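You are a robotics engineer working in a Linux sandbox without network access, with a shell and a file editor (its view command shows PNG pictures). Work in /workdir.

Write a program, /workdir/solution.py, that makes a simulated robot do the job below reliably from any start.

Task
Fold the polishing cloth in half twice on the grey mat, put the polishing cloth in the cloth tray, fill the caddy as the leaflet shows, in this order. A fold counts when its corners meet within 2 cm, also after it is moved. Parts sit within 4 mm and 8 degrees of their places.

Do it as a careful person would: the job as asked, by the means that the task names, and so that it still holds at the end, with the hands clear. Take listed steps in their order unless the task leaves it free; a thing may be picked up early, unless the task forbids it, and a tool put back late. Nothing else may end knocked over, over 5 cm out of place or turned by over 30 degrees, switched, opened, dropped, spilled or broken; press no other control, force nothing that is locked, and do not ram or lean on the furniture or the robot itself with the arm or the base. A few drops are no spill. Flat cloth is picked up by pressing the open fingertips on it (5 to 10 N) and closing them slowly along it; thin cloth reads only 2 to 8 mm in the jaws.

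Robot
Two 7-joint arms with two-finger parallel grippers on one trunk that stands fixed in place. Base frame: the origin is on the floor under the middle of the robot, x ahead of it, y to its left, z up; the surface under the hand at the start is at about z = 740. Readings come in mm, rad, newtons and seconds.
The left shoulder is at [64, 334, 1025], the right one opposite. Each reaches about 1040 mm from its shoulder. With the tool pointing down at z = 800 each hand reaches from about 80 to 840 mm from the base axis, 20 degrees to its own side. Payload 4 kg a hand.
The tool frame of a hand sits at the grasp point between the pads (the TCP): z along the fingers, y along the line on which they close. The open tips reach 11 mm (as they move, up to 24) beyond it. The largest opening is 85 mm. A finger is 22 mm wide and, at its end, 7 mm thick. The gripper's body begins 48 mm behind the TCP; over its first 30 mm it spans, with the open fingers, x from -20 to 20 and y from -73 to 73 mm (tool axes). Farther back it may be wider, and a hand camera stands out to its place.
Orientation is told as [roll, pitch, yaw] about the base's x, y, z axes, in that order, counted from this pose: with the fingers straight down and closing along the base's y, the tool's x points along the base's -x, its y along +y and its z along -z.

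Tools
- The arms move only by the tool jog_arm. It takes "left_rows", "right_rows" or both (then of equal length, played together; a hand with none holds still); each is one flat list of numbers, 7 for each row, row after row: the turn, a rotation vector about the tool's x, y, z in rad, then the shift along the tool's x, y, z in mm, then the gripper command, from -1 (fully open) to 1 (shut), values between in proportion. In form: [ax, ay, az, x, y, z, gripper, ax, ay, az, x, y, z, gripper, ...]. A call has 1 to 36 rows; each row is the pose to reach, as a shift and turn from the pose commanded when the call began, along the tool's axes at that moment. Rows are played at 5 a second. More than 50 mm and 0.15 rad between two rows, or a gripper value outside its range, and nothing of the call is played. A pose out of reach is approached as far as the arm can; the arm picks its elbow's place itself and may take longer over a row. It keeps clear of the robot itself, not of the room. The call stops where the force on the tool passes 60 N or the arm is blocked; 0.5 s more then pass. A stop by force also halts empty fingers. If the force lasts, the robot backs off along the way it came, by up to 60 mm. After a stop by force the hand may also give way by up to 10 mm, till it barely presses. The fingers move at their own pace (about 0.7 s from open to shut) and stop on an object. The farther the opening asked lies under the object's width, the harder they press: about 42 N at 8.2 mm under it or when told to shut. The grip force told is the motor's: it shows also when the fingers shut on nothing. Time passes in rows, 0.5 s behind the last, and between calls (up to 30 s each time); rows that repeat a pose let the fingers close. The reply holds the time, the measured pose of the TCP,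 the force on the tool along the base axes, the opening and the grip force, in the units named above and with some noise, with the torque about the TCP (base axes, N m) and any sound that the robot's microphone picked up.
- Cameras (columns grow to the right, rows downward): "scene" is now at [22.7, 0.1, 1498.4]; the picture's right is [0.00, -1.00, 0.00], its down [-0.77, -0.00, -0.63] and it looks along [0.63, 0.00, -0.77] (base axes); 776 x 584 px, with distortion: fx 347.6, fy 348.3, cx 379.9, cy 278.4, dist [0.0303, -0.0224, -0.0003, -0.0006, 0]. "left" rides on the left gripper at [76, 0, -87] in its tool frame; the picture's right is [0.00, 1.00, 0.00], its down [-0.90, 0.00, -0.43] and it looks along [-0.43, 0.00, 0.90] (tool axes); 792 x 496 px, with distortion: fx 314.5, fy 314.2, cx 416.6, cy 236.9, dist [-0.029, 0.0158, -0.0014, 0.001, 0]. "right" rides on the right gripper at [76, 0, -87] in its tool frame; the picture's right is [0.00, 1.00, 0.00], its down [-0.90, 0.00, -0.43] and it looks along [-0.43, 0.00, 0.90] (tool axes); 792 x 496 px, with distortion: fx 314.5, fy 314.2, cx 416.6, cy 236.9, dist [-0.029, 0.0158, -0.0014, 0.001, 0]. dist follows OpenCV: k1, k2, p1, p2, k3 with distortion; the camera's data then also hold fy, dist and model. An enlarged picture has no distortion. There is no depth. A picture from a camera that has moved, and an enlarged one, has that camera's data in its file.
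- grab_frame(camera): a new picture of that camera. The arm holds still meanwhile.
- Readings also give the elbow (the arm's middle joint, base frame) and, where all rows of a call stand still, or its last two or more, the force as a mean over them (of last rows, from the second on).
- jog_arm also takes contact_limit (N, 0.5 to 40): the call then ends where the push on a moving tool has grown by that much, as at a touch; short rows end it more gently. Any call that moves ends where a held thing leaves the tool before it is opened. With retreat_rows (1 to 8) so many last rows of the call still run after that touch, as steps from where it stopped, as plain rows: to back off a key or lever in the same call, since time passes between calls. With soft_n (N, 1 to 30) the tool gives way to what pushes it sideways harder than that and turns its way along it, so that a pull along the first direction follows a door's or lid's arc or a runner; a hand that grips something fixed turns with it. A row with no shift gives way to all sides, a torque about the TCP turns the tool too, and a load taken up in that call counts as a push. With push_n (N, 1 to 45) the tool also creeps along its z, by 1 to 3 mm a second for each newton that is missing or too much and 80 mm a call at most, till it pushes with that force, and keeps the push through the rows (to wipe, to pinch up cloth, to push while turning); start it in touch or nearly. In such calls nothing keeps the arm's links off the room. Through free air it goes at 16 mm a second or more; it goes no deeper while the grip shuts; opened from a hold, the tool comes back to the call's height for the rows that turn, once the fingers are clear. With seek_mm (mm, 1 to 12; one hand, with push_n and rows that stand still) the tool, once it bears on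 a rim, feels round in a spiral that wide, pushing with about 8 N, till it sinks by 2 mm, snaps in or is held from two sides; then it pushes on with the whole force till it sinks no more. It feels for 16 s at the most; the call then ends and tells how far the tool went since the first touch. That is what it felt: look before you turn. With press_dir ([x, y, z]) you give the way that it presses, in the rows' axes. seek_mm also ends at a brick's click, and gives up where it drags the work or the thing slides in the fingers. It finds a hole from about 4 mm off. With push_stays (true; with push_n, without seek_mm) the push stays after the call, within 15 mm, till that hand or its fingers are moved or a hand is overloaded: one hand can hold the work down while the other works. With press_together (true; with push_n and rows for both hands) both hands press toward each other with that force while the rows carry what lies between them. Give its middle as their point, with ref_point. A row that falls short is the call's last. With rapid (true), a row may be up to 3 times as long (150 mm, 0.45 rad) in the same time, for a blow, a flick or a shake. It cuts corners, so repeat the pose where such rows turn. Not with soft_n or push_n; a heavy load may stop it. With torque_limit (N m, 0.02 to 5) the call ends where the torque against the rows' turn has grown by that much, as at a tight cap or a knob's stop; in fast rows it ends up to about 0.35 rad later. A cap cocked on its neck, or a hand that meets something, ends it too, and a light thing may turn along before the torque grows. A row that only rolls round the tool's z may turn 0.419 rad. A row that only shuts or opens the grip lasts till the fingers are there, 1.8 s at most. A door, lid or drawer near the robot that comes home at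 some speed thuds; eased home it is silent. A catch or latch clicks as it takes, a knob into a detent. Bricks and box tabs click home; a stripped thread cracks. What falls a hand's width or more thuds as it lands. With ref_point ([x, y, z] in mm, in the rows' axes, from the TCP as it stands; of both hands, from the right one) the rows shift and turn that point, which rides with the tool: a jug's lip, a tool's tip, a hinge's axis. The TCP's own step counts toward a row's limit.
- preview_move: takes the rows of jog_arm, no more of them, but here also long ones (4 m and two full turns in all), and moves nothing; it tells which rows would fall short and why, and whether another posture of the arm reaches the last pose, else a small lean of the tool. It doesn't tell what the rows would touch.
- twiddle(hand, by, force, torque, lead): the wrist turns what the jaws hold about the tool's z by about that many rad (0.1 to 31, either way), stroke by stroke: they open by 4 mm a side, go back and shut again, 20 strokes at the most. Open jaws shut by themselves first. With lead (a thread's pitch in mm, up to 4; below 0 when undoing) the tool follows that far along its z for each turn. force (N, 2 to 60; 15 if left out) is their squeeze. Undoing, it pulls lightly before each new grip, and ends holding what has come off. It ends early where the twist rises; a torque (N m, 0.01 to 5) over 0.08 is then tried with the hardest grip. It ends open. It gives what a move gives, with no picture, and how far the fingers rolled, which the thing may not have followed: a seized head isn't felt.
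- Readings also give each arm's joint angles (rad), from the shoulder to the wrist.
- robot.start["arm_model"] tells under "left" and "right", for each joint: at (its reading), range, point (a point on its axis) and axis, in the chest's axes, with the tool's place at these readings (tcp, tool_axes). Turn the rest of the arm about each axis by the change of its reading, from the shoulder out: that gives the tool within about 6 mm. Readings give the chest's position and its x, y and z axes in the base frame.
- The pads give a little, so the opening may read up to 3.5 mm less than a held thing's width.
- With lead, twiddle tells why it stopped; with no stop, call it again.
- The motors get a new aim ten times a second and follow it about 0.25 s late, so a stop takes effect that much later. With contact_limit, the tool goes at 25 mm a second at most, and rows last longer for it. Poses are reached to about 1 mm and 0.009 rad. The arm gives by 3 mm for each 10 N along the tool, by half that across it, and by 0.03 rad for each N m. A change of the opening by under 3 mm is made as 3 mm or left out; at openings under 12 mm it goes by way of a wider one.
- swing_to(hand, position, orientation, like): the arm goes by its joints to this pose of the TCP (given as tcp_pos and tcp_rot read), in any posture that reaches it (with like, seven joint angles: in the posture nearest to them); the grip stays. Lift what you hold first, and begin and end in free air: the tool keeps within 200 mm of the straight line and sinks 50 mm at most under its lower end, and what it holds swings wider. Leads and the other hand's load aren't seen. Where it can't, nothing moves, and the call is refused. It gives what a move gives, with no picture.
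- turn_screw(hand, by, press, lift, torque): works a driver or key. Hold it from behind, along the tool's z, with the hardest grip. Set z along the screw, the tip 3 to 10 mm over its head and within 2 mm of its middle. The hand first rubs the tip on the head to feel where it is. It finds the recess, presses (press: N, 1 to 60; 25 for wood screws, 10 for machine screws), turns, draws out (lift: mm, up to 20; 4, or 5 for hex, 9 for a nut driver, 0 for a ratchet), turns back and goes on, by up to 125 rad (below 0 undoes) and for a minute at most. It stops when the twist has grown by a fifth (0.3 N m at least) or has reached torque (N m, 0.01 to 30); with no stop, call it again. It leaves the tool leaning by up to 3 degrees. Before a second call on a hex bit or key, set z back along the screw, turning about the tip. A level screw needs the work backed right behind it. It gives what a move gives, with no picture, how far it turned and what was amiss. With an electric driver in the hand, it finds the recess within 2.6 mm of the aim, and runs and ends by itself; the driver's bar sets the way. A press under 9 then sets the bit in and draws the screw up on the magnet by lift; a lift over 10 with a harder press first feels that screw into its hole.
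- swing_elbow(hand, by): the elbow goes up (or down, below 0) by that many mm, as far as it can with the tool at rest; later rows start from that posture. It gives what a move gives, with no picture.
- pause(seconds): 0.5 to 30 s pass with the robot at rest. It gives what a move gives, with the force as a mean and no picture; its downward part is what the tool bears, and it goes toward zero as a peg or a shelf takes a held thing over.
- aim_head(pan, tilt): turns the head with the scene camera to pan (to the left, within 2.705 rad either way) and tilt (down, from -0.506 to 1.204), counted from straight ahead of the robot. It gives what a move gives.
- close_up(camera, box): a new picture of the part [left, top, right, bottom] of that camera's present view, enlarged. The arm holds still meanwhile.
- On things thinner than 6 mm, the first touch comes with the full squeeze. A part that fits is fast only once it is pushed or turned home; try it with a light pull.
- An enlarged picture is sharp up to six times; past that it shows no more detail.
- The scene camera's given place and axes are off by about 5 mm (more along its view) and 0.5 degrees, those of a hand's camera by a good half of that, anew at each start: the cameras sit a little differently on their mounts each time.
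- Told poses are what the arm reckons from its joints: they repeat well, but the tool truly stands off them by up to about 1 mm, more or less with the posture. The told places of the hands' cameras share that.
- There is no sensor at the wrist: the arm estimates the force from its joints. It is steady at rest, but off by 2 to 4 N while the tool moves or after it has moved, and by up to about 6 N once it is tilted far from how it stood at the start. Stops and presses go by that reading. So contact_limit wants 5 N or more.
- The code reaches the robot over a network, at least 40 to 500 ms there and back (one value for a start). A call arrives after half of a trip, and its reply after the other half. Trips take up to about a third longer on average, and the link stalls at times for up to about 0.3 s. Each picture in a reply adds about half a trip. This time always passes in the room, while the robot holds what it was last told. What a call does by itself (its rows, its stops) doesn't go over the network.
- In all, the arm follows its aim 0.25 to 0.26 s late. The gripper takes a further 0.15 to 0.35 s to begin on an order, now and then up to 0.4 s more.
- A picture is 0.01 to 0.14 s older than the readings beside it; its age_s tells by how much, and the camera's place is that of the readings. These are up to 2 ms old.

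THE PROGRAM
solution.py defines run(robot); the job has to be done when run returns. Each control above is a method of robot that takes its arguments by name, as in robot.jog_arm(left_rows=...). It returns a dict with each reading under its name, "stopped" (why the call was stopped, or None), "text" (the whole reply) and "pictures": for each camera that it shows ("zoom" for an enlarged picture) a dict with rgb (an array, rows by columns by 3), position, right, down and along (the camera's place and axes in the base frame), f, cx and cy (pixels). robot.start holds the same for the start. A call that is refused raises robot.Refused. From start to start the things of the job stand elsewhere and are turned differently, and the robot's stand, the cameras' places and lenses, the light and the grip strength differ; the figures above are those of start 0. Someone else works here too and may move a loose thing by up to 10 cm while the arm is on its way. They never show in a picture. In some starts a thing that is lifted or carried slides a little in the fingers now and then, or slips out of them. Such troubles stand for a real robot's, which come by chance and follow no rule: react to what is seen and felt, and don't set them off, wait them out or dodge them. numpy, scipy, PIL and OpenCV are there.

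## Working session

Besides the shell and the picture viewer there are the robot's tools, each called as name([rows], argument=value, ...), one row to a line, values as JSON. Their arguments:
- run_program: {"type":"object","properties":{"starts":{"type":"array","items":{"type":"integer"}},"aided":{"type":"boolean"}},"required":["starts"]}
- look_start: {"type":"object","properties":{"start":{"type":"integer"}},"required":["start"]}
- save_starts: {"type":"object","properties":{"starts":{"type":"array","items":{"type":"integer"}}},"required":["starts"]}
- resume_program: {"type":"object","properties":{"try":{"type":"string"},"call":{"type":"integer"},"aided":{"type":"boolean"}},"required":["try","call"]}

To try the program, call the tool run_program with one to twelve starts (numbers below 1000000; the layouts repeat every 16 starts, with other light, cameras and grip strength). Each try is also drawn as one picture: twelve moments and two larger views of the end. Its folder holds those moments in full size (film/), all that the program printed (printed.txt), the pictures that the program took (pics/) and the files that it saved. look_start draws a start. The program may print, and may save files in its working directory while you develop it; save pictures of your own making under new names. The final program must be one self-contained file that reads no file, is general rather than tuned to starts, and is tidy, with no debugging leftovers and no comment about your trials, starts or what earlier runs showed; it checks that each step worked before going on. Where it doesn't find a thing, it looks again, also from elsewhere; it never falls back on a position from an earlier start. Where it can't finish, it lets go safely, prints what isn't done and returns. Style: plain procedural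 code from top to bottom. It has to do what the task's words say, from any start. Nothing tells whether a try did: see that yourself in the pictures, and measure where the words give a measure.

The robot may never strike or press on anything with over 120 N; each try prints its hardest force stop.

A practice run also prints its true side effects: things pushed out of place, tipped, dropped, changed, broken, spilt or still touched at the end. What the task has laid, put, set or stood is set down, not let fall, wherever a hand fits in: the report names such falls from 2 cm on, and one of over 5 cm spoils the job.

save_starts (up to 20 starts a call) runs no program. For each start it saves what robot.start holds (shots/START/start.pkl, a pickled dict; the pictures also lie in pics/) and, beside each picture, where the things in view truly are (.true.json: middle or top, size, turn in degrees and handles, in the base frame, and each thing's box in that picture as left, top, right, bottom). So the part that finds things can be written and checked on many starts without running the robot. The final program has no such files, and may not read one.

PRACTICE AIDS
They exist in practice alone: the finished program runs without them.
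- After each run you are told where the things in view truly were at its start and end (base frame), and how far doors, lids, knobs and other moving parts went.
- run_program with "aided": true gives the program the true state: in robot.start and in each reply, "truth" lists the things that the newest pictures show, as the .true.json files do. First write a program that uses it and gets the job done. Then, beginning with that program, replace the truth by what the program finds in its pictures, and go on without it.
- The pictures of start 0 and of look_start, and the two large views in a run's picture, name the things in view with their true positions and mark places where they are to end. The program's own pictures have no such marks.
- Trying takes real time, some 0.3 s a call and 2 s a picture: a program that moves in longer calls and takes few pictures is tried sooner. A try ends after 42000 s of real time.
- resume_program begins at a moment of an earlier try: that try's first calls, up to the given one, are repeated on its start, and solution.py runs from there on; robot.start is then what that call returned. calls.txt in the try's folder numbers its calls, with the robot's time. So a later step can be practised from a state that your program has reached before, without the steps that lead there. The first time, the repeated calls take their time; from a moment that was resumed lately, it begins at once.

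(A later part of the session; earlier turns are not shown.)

```bash
cd /workdir
for r in 017 018; do ls -l --time-style=+%H:%M runs/${r}_*/out.txt | awk '{print $6}' | tr '\n' ' '; echo; done; for d in runs/017_*; do echo "== $d"; grep -E "^(W|edge|FAILED|K|E1|taut|tip |V|depth)" $d/out.txt | sed -E 's/^(taut [0-9.]+ [0-9.]+).*/\1/; s/,0\]/]/g; s/\.[0-9]+//g' | cut -c1-130 | tr '\n' ';' | sed 's/;K/\nK/g; s/;FAILED/\nFAILED/g'; echo; done
```

```text
17:42 17:35 17:44 17:49 17:33 17:35 17:42 17:32 17:42 17:57 17:45 17:28 
18:19 18:19 18:30 18:17 18:21 18:18 18:19 18:20 18:19 18:22 18:19 18:23 
== runs/017_start645
W 1 5;W 1 3;taut 106 220;edge [11,151] [-10,-107] [5,5,28];tip right [-7,-97] [0,0] False;W 1 2;taut 294 361;edge [247,218] [69,15] [29,1,22];tip left [69,13] [1,0] True;W 1 2;taut 235 257;edge [54,155] [7,-120] [8,4,18];edge [54,154] [6,-120] [9,4,18];W 1 2 1;edge [19,195] [-16,-119] [1,14];edge [19,195] [-15,-119] [1,14];W 1 2 2;edge [-1,139] [3,-166] [16,4,5];edge [-1,138] [3,-166] [16,4,6];W 1 2 1;edge [-0,173] [-2,-136] [6,10,3];edge [-1,174] [-2,-136] [6,10,3];W 1 1 2;edge [-0,146] [1,-164] [19,5,3]
FAILED first 0 the cloth's corners won't lie flat;
== runs/017_start660
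W 1 1;W 1 7;taut 82 203;edge [50,82] [-1,-56] [16,5,84];tip right [4,-55] [0,0] False;W 1 2;taut 257 347;edge [96,58] [220,-95] [8,27,59];tip right [102,54] [1,-0] True;W 1 7
FAILED first 1 the cloth slipped;
== runs/017_start679
W 1 1;W 1 3;taut 110 121;edge [5,72] [7,-109] [4,6,67];tip right [-2,-99] [0,0] False;W 1 2;taut 261 348;edge [246,234] [64,20] [12,1,17];tip left [64,19] [1,0] True;W 1 1;taut 239 265;edge [3,168] [8,-143] [5,4,1];edge [3,170] [9,-143] [6,4,1];W 1 1 1;edge [-14,135] [16,-177] [2,13]
K fold1 [[-11,138,1],[19,-168,11],[18,-170,23],[-6,129,5]] 23 310;E1 [5,-9,4] [-1,-2,12]
K ironed [[-11,138,1],[15,-173,8],[-25,-164,1],[-21,139,1]] 17 314;E1 [-10,1] [-40,9,-7];V 70 0 0 44 0;V lowered;edge [-36,149] [-26,-164] [19,5,1];depth 158;W 2 2
K laid2 [[10,-135,30],[16,-172,8],[-30,-157,1],[-2,-147,33]] 45
K fold2 [[11,-149,17],[15,-173,6],[-30,-156,1],[-8,-169,23]] 44 48
K ironed2 [[-2,-161,10],[14,-174,1],[-30,-157,1],[-23,-184,10]] 38 47;W 3 4
K tray [[59,276,14],[80,234,12],[23,280,5],[48,237,17]] 45 74;
== runs/017_start696
W 1 0;W 1 2;W 1 4;taut 92 125;edge [98,121] [13,11] [11,6,88];tip right [18,13] [0,0] False;W 1 2;taut 199 318;edge [77,61] [192,-78] [11,26,67];tip left [86,54] [1,-0] False;W 1 1;taut 246 279;edge [-18,149] [-8,-162] [4,2,2];edge [-18,149] [-8,-162] [4,2,2];W 1 2 2;edge [-1,171] [-6,-147] [3,15,2];edge [-1,171] [-6,-147] [2,15,2];W 1 1 2;edge [1,111] [4,-151] [13,19,26];edge [1,112] [3,-150] [13,20,27];W 1 2 2;edge [18,157] [-1,-156] [1,12,1];edge [18,158] [-1,-156] [2,12];W 1 1 2;edge [-8,119] [17,-185] [8,8,5]
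FAILED first 3 a hand was stopped as it carried the cloth;
== runs/017_start716
W 1 6;W 1 7;taut 79 95;edge [29,110] [26,-129] [19,15,38];tip right [29,-109] [0,0] False;W 1 8;taut 232 350;edge [314,269] [93,-16] [71,10,23];tip left [98,-21] [1,0] True;W 1 6
FAILED first 4 the cloth slipped;
== runs/017_start733
W 1 2;W 1 7;taut 107 142;edge [66,77] [2,-32] [15,8,94];tip right [9,-33] [0,0] False;W 1 2;taut 225 345;edge [117,68] [255,-134] [5,27,35];tip left [116,64] [0,-0] True;W 1 0;W 1 1;taut 238 288;edge [65,194] [22,-109] [6,2,4];edge [65,193] [22,-109] [5,2,5]
FAILED first 5 a finger met something on its way to the cloth;
== runs/017_start751
W 1 2;W 1 3;taut 109 143;edge [85,103] [-1,-39] [12,7,74];tip right [6,-38] [0,0] False;W 1 2;taut 233 353;edge [103,62] [189,-76] [2,25,76];tip left [104,61] [0,-0] True;W 1 0;W 1 1;taut 248 298;edge [75,203] [21,-94] [10,4,7];edge [103,204] [14,-97] [7,3,1];W 1 4 1;edge [-2,170] [-14,-162] [37,17,9];edge [-6,191] [-14,-162] [70,19,19]
FAILED first 6 the cloth doesn't lie flat;
== runs/017_start761
W 1 5;W 1 7;taut 105 129;edge [31,85] [-20,-73] [14,19,75];tip right [-9,-70] [0,0] False;W 1 2;taut 252 363;edge [67,26] [172,-88] [1,26,80];tip left [67,26] [1,-0] True;W 1 4
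FAILED first 7 the cloth slipped;
== runs/017_start779
W 1 2;W 1 6;taut 120 136;edge [75,124] [-3,-34] [7,6,69];tip right [2,-34] [0,0] False;W 1 2;taut 231 346;edge [132,97] [57,15] [26,2,102];tip left [59,14] [1,0] True;W 1 2;taut 232 261;edge [10,178] [6,-134] [1,6,1];edge [10,179] [8,-135] [1,5,0];W 1 1 1;edge [-25,140] [-10,-176] [2,12,1]
K fold1 [[-18,142,1],[-5,-164,10],[-4,-163,28],[-22,125,8]] 28 307;E1 [-4,-17,7] [1,1,18]
K ironed [[-18,142,1],[-10,-169,5],[-38,-171,1],[-28,129,3]] 15 314;E1 [-10,-13,2] [-28,-2,-4];V 20 16 0 44 0;edge [-27,141] [-43,-180] [12,12,3];depth 147;W 2 2;W 2 3
K laid2 [[68,-61,8],[-10,-167,6],[-41,-160,1],[-22,-134,16]] 42
K fold2 [[67,-60,8],[-11,-168,5],[-42,-160,1],[-34,-165,20]] 32 148
FAILED second 8 bad fold 2;
== runs/017_start798
W 1 2;W 1 2;taut 110 119;edge [23,77] [-10,-69] [8,21,83];tip right [2,-64] [0,0] False;W 1 2;taut 239 346;edge [130,85] [66,11] [26,2,109];tip left [67,12] [1,0] True;W 1 1;taut 231 255;edge [61,146] [11,-134] [15,2,16];edge [61,145] [11,-134] [15,2,16];W 1 2 1;edge [70,180] [-4,-105] [30,12,10];edge [67,179] [-4,-105] [31,12,11];W 1 2 2;edge [38,166] [-0,-119] [17,2,14];edge [38,166] [-0,-119] [17,2,14];W 1 2 1;edge [14,191] [-16,-118] [7,11,3];edge [14,191] [-15,-118] [8,11,3];W 1 2 2;edge [8,152] [-1,-159] [10,5,2]
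K fold1 [[-4,143,7],[-3,-150,11],[-4,-155,5],[5,149,1]] 17 304;E1 [-9,-6,6] [1,5,6]
K ironed [[-5,146,3],[-2,-147,4],[-5,-156,4],[4,150,1]] 17 306;E1 [-9,-4,2] [3,9];V 45 16 0 44 0;edge [1,151] [-12,-164] [8,14,1];depth 151;W 2 2;W 2 4
K laid2 [[8,-132,28],[-7,-141,7],[-5,-155,5],[23,-113,10]] 43
K fold2 [[-1,-157,23],[-6,-140,7],[-5,-155,4],[31,-122,27]] 30 54
K ironed2 [[-5,-178,2],[-3,-142,3],[-4,-156,3],[31,-132,30]] 30 65;W 3 3
K tray [[87,235,19],[82,264,14],[75,249,8],[120,282,33]] 41 61;
== runs/017_start806
W 1 6;W 1 10;taut 120 151;edge [-12,131] [21,-145] [4,5,19];edge [-12,132] [21,-145] [5,5,18];W 1 0 2;W 1 0;W 1 4;edge [-15,124] [17,-183] [1,2,3];edge [-15,124] [18,-183] [2,2,2];W 1 2 1;edge [-18,127] [19,-182] [4,4,1]
K fold1 [[-11,126,1],[17,-181,7],[15,-182,11],[-10,119,3]] 12 309;E1 [1,-7,2] [-2,-1,4]
K ironed [[-11,126,1],[17,-182,6],[14,-183,8],[-8,116,3]] 12 310;E1 [3,-10,2] [-3,-1,2];V 32 16 0 44 1;edge [-22,127] [17,-189] [7,5,2];depth 154;W 2 7;W 2 3
K laid2 [[34,-146,14],[15,-180,6],[11,-179,8],[39,-151,22]] 33
K fold2 [[26,-167,22],[15,-181,3],[11,-180,5],[37,-186,15]] 23 28
K ironed2 [[27,-187,17],[15,-181,2],[11,-180,4],[34,-194,9]] 23 27;W 3 10
K tray [[47,253,19],[37,240,8],[36,240,10],[56,233,16]] 37 22;
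== runs/017_start816
W 1 3;W 1 4;taut 108 125;edge [70,129] [-8,-84] [8,4,44];tip right [-5,-82] [0,0] False;W 1 2;taut 258 352;edge [107,65] [202,-72] [12,25,74];tip left [116,53] [1,-0] True;W 1 5
FAILED first 11 the cloth slipped;
```

```bash
cd /workdir; ls; ls src dev runs | head -150; wc -l src/*.py
```

```text
__pycache__
dev
pics
runs
shots
solution.py
src
start0
view
dev:
build.sh
cam.py
crop.py
ctx.sh
cz.py
cz2.py
dl.py
dmg.py
e1.py
e2.py
e3.py
e4.py
e5.py
e6.py
e7.py
e8.py
ed.py
fake.py
g1.py
g2.py
h1.py
h2.py
h3.py
kin.py
logs.py
maps.py
montage.py
p1.py
p2.py
p3.py
p4.py
p5.py
q1.py
q10.py
q11.py
q12.py
q13.py
q14.py
q15.py
q2.py
q3.py
q4.py
q5.py
q6.py
q7.py
q8.py
q9.py
rows.py
showlog.py
truth.py
v1.py
x.sh
xbase.py
xh.py

runs:
002_start0
003_start0
004_start4
004_start5
005_start21
005_start37
005_start5
005_start53
005_start69
005_start85
006_start101
006_start117
006_start133
006_start149
006_start165
006_start181
006_start21
006_start37
006_start5
006_start53
006_start69
006_start85
007_start101
007_start117
007_start133
007_start149
007_start165
007_start181
007_start21
007_start37
007_start5
007_start53
007_start69
007_start85
008_start21
008_start37
008_start5
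008_start53
008_start69
008_start85
009_start5
010_start5
011_start5
012_start7
013_start0
013_start11
013_start13
013_start4
013_start7
013_start8
014_start0
014_start11
014_start12
014_start4
014_start7
014_start8
015_start104
015_start113
015_start137
015_start146
015_start167
015_start189
015_start20
015_start46
015_start5
015_start59
015_start76
015_start80
016_start320
016_start340
016_start353
016_start376
016_start387
016_start413
016_start426
016_start441
016_start459
016_start478
016_start486
016_start498
017_start645
017_start660
017_start679
017_start696
017_start716
017_start733
017_start751
017_start761
017_start779
017_start798
017_start806
017_start816
018_start832
  236 src/a_core.py
  112 src/c_camera.py
  186 src/d_things.py
  118 src/e_paths.py
  318 src/f_parts.py
  363 src/g_cloth.py
  107 src/x_run.py
   50 src/z_dev.py
 1490 total
```

```bash
cd /workdir; cat src/g_cloth.py
```

```text
# ---------------------------------------------------------------- room for the cloth

def spot(ahead, left, up=0.0):
    """A place counted from where the middle of the cloth's near edge is to lie."""
    return state["origin"] + vec(ahead, left, up)


def intrusion(spheres, depth, half_width):
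    """How far these balls reach into a patch of the folding area."""
    ahead, left, _ = (spheres[:, :3] - state["origin"]).T
    return np.max(np.minimum(depth - ahead, left + half_width) + spheres[:, 3])


def in_the_way(name, foot, axis):
    return intrusion(part_spheres(name, foot, axis), 370, 255 if axis[2] > 0.9 else 180) > 0


def find_tray_again():
    tray = find_tray(look("scene", state["tray"], 330))
    need(tray is not None, "the tray is not to be seen")
    state["tray"], state["tray turn"] = tray


def make_room():
    """Choose the folding area, to the right of the tray, and move out of it whatever is in the way."""
    for _ in range(7):
        survey()
        find_tray_again()
        edge = state["tray"][1] - TRAY[0] / 2 * (1 + abs(np.sin(state["tray turn"])))
        state["origin"] = vec(np.clip(395, state["front"] + 55, state["front"] + 120), min(edge - 200, state["wall"] + 530), TABLE)
        name = next((name for name, place in state["parts"].items() if in_the_way(name, *place)), None)
        middle, angle = state["caddy"]
        if name:
            standing = state["parts"][name][1][2] > 0.9 or name != "lens brush"
            goals = [place for p in free_spots(name, lambda p: p[1] < spot(0, -200)[1])
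                     for place in ([(p, Z)] if standing else [lying(name, *p[:2], turn) for turn in (np.pi, -np.pi / 2)])]
            others = obstacles(name)
            _, goal = best_goal(name, [goal for goal in goals if not in_the_way(name, *goal) and distance(part_spheres(name, *goal), others) > 15
                                       and on_mat(goal[0], 15) and on_mat(goal[0] + 125 * goal[1], 15)][:12])
            need(goal, f"there is no place to put the {name}")
            shift_part(name, *goal)
        elif intrusion(caddy_spheres(middle, angle), 150, 160) > 0:
            shifts = sorted((vec(x, -y, 0) for x in range(0, 160, 10) for y in range(0, 160, 10)), key=norm)
            if not shift_caddy([shift for shift in shifts if intrusion(caddy_spheres(middle + shift, angle), 162, 172) < 0]):
                return
        else:
            return


def return_caddy():
    """Carry the caddy back if it had to make way for the cloth."""
    for _ in range(3):
        if norm(state["caddy shift"]) > 20:
            survey()
            shift_caddy([-share * state["caddy shift"] for share in (1, 0.8, 0.6)])


# ---------------------------------------------------------------- seeing the cloth

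def cloth_outline(centre, radius):
    """The outline of the cloth as the head sees it against the mat, with a point for each mm or so."""
    view = look("scene", centre, radius)
    cells = grid(state["front"] + np.arange(-2, 520), state["wall"] + np.arange(40, MAT[1] + 40), TABLE + 2)
    yellow = np.pad(evidence(view, "yellow")[1:-1, 1:-1], 1, constant_values=-1)
    if "lens brush" in state["parts"]:
        foot, axis = state["parts"]["lens brush"]
        handle = project(view, foot + rings([(-4, 12), (90, 12)]) @ axes_along(axis).T)
        cv2.fillConvexPoly(yellow, cv2.convexHull(handle.astype(np.int32)), -1)
    mask = cv2.morphologyEx((sample(view, yellow, cells) > 0).astype(np.uint8), cv2.MORPH_CLOSE, np.ones((3, 3)))
    contours = [c for c in cv2.findContours(mask, cv2.RETR_EXTERNAL, cv2.CHAIN_APPROX_NONE)[0] if cv2.contourArea(c) > 3000]
    need(contours, "the cloth is not to be seen")
    columns, rows = max(contours, key=cv2.contourArea)[:, 0].T
    note('truth', true_corners() - state['origin'] if TRUTH else 0) #dbg
    return level(cells[0, 0], TABLE) + np.column_stack([rows, columns, 0 * rows])


def tip_toward(outline, way):
    """The cloth's farthest point that way, and the way into the cloth from there."""
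    points = np.roll(outline, -np.argmax(outline @ way), axis=0)
    inward = unit(unit(points[35:70].mean(axis=0) - points[0]) + unit(points[-70:-35].mean(axis=0) - points[0]) - 0.3 * unit(way))
    return points[0], inward


def corner_toward(outline, way):
    """Where the two edges at the farthest point that way would meet, and how much is missing of a square corner there."""
    points = np.roll(outline, -np.argmax(outline @ way), axis=0)[:, :2].astype(np.float32)
    lines = [cv2.fitLine(side, cv2.DIST_HUBER, 0, 0.01, 0.01)[:, 0] for side in (points[18:85], points[-85:-18])]
    normals = np.array([(line[1], -line[0]) for line in lines])
    corner = np.linalg.lstsq(normals, [normal @ line[2:] for normal, line in zip(normals, lines)], rcond=None)[0]
    return level(corner, TABLE), np.min(np.linalg.norm(points - corner, axis=1)) + 25 * abs(normals[0] @ normals[1])


def near_edge(outline):
    """The cloth's near corners by hand, the ways along that edge (leftward) and off it, and the worst flaw in mm."""
    found = {hand: corner_toward(outline, SIDE[hand] * Y - X) for hand in HANDS}
    corners = {hand: found[hand][0] for hand in HANDS}
    along = unit(corners["left"] - corners["right"])
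    flaws = [flaw for _, flaw in found.values()] + [abs(norm(corners["left"] - corners["right"]) - CLOTH) / 2]
    note('edge', *[c - state['origin'] for c in corners.values()], np.array(flaws)) #dbg
    return corners, along, np.cross(along, Z), max(flaws)


# ---------------------------------------------------------------- handling the cloth

def slant(hand, inward, forward=0.0):
    """The tool closing along x, with its camera outward and its fingers pointing inward and forward."""
    return pointed(pointed(upright(SIDE[hand] * Y), -SIDE[hand] * Y, inward), X, forward)


def closing_along(hand, way):
    """The tool straight down and closing that way, with its camera much as it is, else away from the robot."""
    side, camera = np.cross(Z, way), state["aim"][hand][1][:, 0]
    return upright(side * np.sign(side @ (camera if camera[0] < -0.9 else X + 0.3 * SIDE[hand] * Y)))


def within_reach(hand, places):
    return np.linalg.norm((places - SHOULDER[hand])[..., :2], axis=-1) < 700


def step_aside(*hands):
    """Take the hands up and out to their own sides; a camera that faces the robot comes round by the inside."""
    ways = {}
    for hand in hands:
        p, R = state["aim"][hand]
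        aside = spot(20, SIDE[hand] * 300, 190)
        ways[hand] = [(level(p, max(p[2], 830)),), (aside, upright(-SIDE[hand] * Y if R[0, 0] < -0.7 else X), 30), (aside, upright(X))]
    need(move(ways, step=48), "a hand was stopped on its way")


def sweep(grips, layers, tilt, ridge):
    """Pin the cloth with one finger and sweep its edge against that finger with the other, which is tilted down a little."""
    press = 2 + 0.8 * (layers > 1)
    above, down, shut = {}, {}, {}
    for hand, (edge, inward, bite) in grips.items():
        R, gap = closing_along(hand, inward), 46 if ridge else bite + 10 + 2 * layers
        stretch = level(edge + bite * inward - SHOULDER[hand])
        lean = np.clip((norm(stretch) - 705) / 250, 0.15 * (OTHER[hand] in state["pinching"] and R[0, 0] > 0.95), 0.2)
        R = pointed(pointed(R, inward, tilt), R[:, 0], lean * np.sign(stretch @ R[:, 0]))

        def at(opening, height=0):
            reach = bite - (gap if ridge else opening) / 2
            return tips_at(level(edge + reach * inward, TABLE + height - press + 10 * lean + (opening / 2 + 7) * tilt), R, opening)
        above[hand], down[hand] = [at(gap, 100)] * bool(norm(tips(hand) - edge) > 60) + [at(gap, 26)], at(gap)
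        shut[hand] = [at(opening) for opening in np.linspace(gap, 0, 7)[1:]]
    need(move(above, step=48), "a hand was stopped on its way to the cloth")
    move(down, step=6, hold=1, contact_limit=22)
    need(all(tips(hand)[2] < TABLE + 14 for hand in grips), "a finger met something on its way to the cloth")
    note('F', *[state['now'][hand + '_wrist_force'][2] for hand in grips]) #dbg
    move(shut, hold=2)
    note('W', layers, *[width(hand) for hand in grips]) #dbg
    state["pinching"] |= set(grips)


def pinch(grips, layers=1, ridge=False):
    """Take hold of the cloth; a grip is a point of its edge, the way into it and how far in to pin it.

    A hand that shuts on nothing tries again with more tilt. Returns whether all hold.
    """
    tilt = 0 if ridge else 0.012 if layers == 1 else 0.02 * layers
    for more in (0, 0.02, 0.035):
        sweep(grips, layers, tilt + more, ridge)
        grips = {hand: (edge, inward, bite + 3) for hand, (edge, inward, bite) in grips.items() if width(hand) < 0.9}
        if not grips:
            return True
        move({hand: (state["aim"][hand][0] + 20 * Z,) for hand in grips})
    return False


def release(*hands):
    """Open the fingers a little and draw them up without dragging the cloth."""
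    move({hand: (state["aim"][hand][0] + 3 * Z, None, 24) for hand in hands}, hold=1)
    ways = {}
    for hand in hands:
        p, R = state["aim"][hand]
        ways[hand] = [(p + 25 * Z - 8 * level(R[:, 2]), None, 36), (p + 70 * Z - 20 * level(R[:, 2]),)]
    state["pinching"] -= set(hands)
    move(ways, step=20)


def carry(ways, **options):
    """Move the fingertips that pinch the cloth through these places and rotations."""
    arrived = move({hand: [tips_at(p, R) for p, R in way] for hand, way in ways.items()}, **options)
    need(all(width(hand) > 0.7 for hand in ways), "the cloth slipped")
    need(arrived or "contact_limit" in options, "a hand was stopped as it carried the cloth")


def carry_abreast(span, way, **options):
    """Carry the cloth with the hands side by side; the way is a list of (ahead, up, slant)."""
    carry({hand: [(spot(ahead, SIDE[hand] * span / 2, up), slant(hand, inward, inward / 5 + max(spot(ahead, 0)[0] - 680, 0) / 400))
                  for ahead, up, inward in way] for hand in HANDS}, **options)


def lay_out():
    """Lay the hanging cloth down away from the robot, so that its lowest part is nearest, and look at it."""
    span = norm(tips("left") - tips("right"))
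    carry_abreast(span, [(-20, 298, 0.6), (85, 205, 0.6), (225, 80, 0.3), (262, 52, 0.3)], step=30)
    return cloth_outline(spot(110, 0), 230)


def take_near_side(inset=48):
    """Pinch the cloth as it lies: its nearest tip with the right hand, its edge near the leftmost tip with the left."""
    step_aside(*HANDS)
    outline = cloth_outline(spot(150, 40), 400)
    near, inward = tip_toward(outline, -X - 0.5 * Y)
    left = tip_toward(outline, Y)[0]
    along = unit(left - near)
    back = np.cross(along, Z)
    side = outline[np.abs((left - outline) @ along - inset) < 2]
    need(pinch({"right": (near, inward, 33)}), "the fingers can't get hold of the cloth")
    carry({"right": [(tips("right") + 8 * Z, pointed(state["aim"]["right"][1], Y - 0.5 * X, 0.3))]})
    need(pinch({"left": (side[np.argmin(side @ back)], back, 38)}), "the fingers can't get hold of the cloth")


def take_tip(hand, outline, top_only):
    """Pinch the cloth's nearest tip, or only the upper layer a little way in from it."""
    tip, inward = tip_toward(outline, -X)
    note('tip', hand, tip - state['origin'], inward, top_only) #dbg
    need(pinch({hand: (tip, inward, 70 if top_only else 33)}, ridge=top_only), "the fingers can't get hold of the cloth")


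def hang_taut():
    """Lift the cloth by both grips and draw them apart till it is taut. Returns their distance."""
    span = min(norm(tips("left") - tips("right")), 380)
    carry_abreast(span, [(110, 150, 0.3), (90, 340, 0.6), (-20, 365, 0.6)], hold=1)
    carry_abreast(min(span + 120, 410), [(-20, 365, 0.6)], step=2.2, contact_limit=5)
    note('taut', span, norm(tips("left") - tips("right")), state['now']['left_wrist_force'], state['now']['right_wrist_force']) #dbg
    span = norm(tips("left") - tips("right")) - 5
    carry_abreast(span, [(-20, 365, 0.6)], hold=2)
    return span


def spread(inset=48, rounds=6):
    """Lay the cloth out flat, whatever state it is in.

    Whichever way a cloth hangs, its lowest point is a corner. So each hand in turn takes the lowest point,
    till they hold one edge.
    """
    take_near_side(inset)
    hand = "right"
    for _ in range(rounds):
        span = hang_taut()
        outline = lay_out()
        corners, along, _, flaw = near_edge(outline)
        spread_out = span < 310 and along[1] > 0.9 and flaw < 30 and norm(corners["left"] - corners["right"]) > 265
        if spread_out:
            carry_abreast(span, [(235, 36, 0.3)])
            release(*HANDS)
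            return
        tip, inward = tip_toward(outline, -X)
        ahead, left, _ = tip - state["origin"]
        if -SIDE[hand] * left > min(120, 150 - 1.2 * ahead) or not within_reach(hand, tip + 55 * inward):
            hand = OTHER[hand]
        carry_abreast(span, [(240, 48, 0.6)])
        release(hand)
        take_tip(hand, outline, span > 335)
        hand = OTHER[hand]
    raise Failed("the cloth won't lie flat")


def fold_once(overshoot=4, wider=6, tilt=0.25):
    """Take the near corners, lay the cloth out again from them and bring them back onto the other two."""
    bite = 32
    inset = bite / np.sqrt(2)
    for _ in range(4):
        step_aside(*HANDS)
        outline = cloth_outline(spot(110, 0), 230)
        corners, along, back, flaw = near_edge(outline)
        need(flaw < 40, "the cloth doesn't lie flat")
        grips = {hand: (outline[np.argmin(np.linalg.norm(outline - corners[hand], axis=1))], unit(back - SIDE[hand] * along), bite)
                 for hand in HANDS}
        if not pinch(grips):
            release(*HANDS)
            continue
        span = min(norm(tips("left") - tips("right")), CLOTH - 2 * inset) + 6
        carry_abreast(span - 10, [(85, 90, 0.3), (105, 260, 0.6), (55, 335, 0.6)])
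        carry_abreast(span, [(-20, 335, 0.6)], hold=5)
        corners, along, back, new_flaw = near_edge(lay_out())
        if max(flaw, new_flaw) < 14:
            break
        carry_abreast(span, [(235, 36, 0.3)])
        release(*HANDS)
    else:
        raise Failed("the cloth's corners won't lie flat")
    middle, ways = (corners["left"] + corners["right"]) / 2, {}
    for hand in HANDS:
        inward = unit(back - SIDE[hand] * along)
        R0 = state["aim"][hand][1]
        turn = turn_between(R0, pointed(closing_along(hand, inward), 0.1 * back - SIDE[hand] * along, tilt))
        ways[hand] = [(middle + ahead * back + SIDE[hand] * (span / 2 + share * wider) * along + up * Z, Rotation.from_rotvec(turn * share).as_matrix() @ R0)
                      for ahead, up, share in ((240, 78, 0), (190, 105, 0.1), (140, 110, 0.3), (75, 80, 0.6), (inset + 10 - overshoot, 35, 0.9), (inset - 4 - overshoot, 10, 1))]
    carry(ways, step=30, hold=1)
    release(*HANDS)
    step_aside(*HANDS)
    return corners


def smooth(strokes, layers):
    """Run the shut fingertips low over the top layer to its rim and press the rim flat; a stroke is a place on the rim and the way in."""
    def way(*stops):
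        return {hand: [tips_at(level(place + inside * inward, TABLE + 2 * layers + up), closing_along(hand, inward)) for inside, up in stops]
                for hand, (place, inward) in strokes.items()}

    need(move(way((62, 70), (62, 4)), step=48), "a hand was stopped on its way to the cloth")
    move(way((7, 4), (7, -3.5)), step=12, hold=2)
    note('F', *[state['now'][hand + '_wrist_force'][2] for hand in strokes]) #dbg
    move(way((7, 15), (7, 70)))


def fold_again(near=40, far=16, tilt=0.6, bite=44, wipe=True, overshoot=3):
    """Take the left end of the doubled cloth with both hands and turn it over onto the right end, like a page."""
    outline = cloth_outline(spot(80, 0), 200)
    corners, along, back, _ = near_edge(outline)

    def rim(end, ahead):
        points = outline[np.abs((outline - corners[end]) @ back - ahead) < 6]
        return corners[end] + ahead * back + SIDE[end] * np.max(SIDE[end] * (points - corners[end]) @ along) * along

    depth = np.max(((outline - corners["left"]) @ back)[(corners["left"] - outline) @ along < 60]) - 7
    note('depth', depth) #dbg
    need(130 < depth < 180, "the first fold is not in half")
    places = {"left": depth - far, "right": near} if far else {"right": near}
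    for hand, ahead in places.items():
        need(pinch({hand: (rim("left", ahead), -along, bite)}, layers=2), "the fingers missed the cloth")
        if hand == "left":
            carry({hand: [(tips(hand) + 14 * Z, pointed(pointed(upright(back), -back, 0.2), -along, 0.85))]})
    ends = {hand: rim("right", ahead - 2) + (bite - 2 - overshoot) * along for hand, ahead in places.items()}
    short = (norm(level(ends.get("left", spot(0, 0)) - SHOULDER["left"])) - 690) / 290
    lasts = {"left": pointed(pointed(upright(back), back, np.clip(short / 2, -0.15, 0.2)), -along, max(short + 0.1, 0.85 - tilt)),
             "right": pointed(pointed(upright(back), back, (0.15 + np.clip(short / 2, 0, 0.15)) * bool(far)), along, tilt)}
    ways = {}
    for hand, end in ends.items():
        start, last = level(tips(hand), TABLE), lasts[hand]
        first = state["aim"][hand][1]
        ways[hand] = [(start + share * (end - start) + up * Z, Rotation.from_rotvec(turn_between(first, last) * share).as_matrix() @ first)
                      for share, up in ((0.1, 42), (0.3, 95), (0.5, 117), (0.7, 95), (0.88, 48), (1, 17))]
    carry(ways, step=30, hold=1)
    snap('laid2', spot(80, -80), 150) #dbg
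    move({hand: (state["aim"][hand][0] + 3 * Z, None, 26) for hand in places}, hold=1)
    state["pinching"].clear()
    away = {hand: -42 * along + 3 * Z if wipe else -35 * state["aim"][hand][1][:, 2] - 10 * along for hand in places}
    move({hand: [(state["aim"][hand][0] + away[hand],), (state["aim"][hand][0] + away[hand] + 60 * Z + 40 * Y * (hand == "left"),)] for hand in places}, step=15)
    step_aside(*HANDS)
    return corners["right"], along, back, depth


def put_in_tray(lift=70, bite=45):
    """Take the folded cloth by its last crease and draw it into the tray."""
    find_tray_again()
    outline = cloth_outline(spot(80, -70), 150)
    far, near = (corner_toward(outline, Y + side * X)[0] for side in (1, -1))
    inward = np.cross(unit(far - near), Z)
    crease = (far + near) / 2 - 5 * X
    crease = outline[np.argmin(np.linalg.norm(outline - crease, axis=1))]
    need(pinch({"left": (crease, inward, bite)}, layers=3), "the fingers missed the folded cloth")
    left = heading(state["tray turn"] + np.pi / 2)
    R, end = pointed(closing_along("left", left), -left, 0.5), state["tray"] + (86 - bite) * left
    way = [tips("left") + vec(20, 10, 30), end - 190 * left + lift * Z, end - 60 * left + lift * Z, end + 20 * Z]
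    carry({"left": [(p, R) for p in way]}, step=25, hold=1)
    release("left")
    move({"left": (spot(-20, 480, 200), upright(X))})
    cloth_outline(state["tray"], 150)
```

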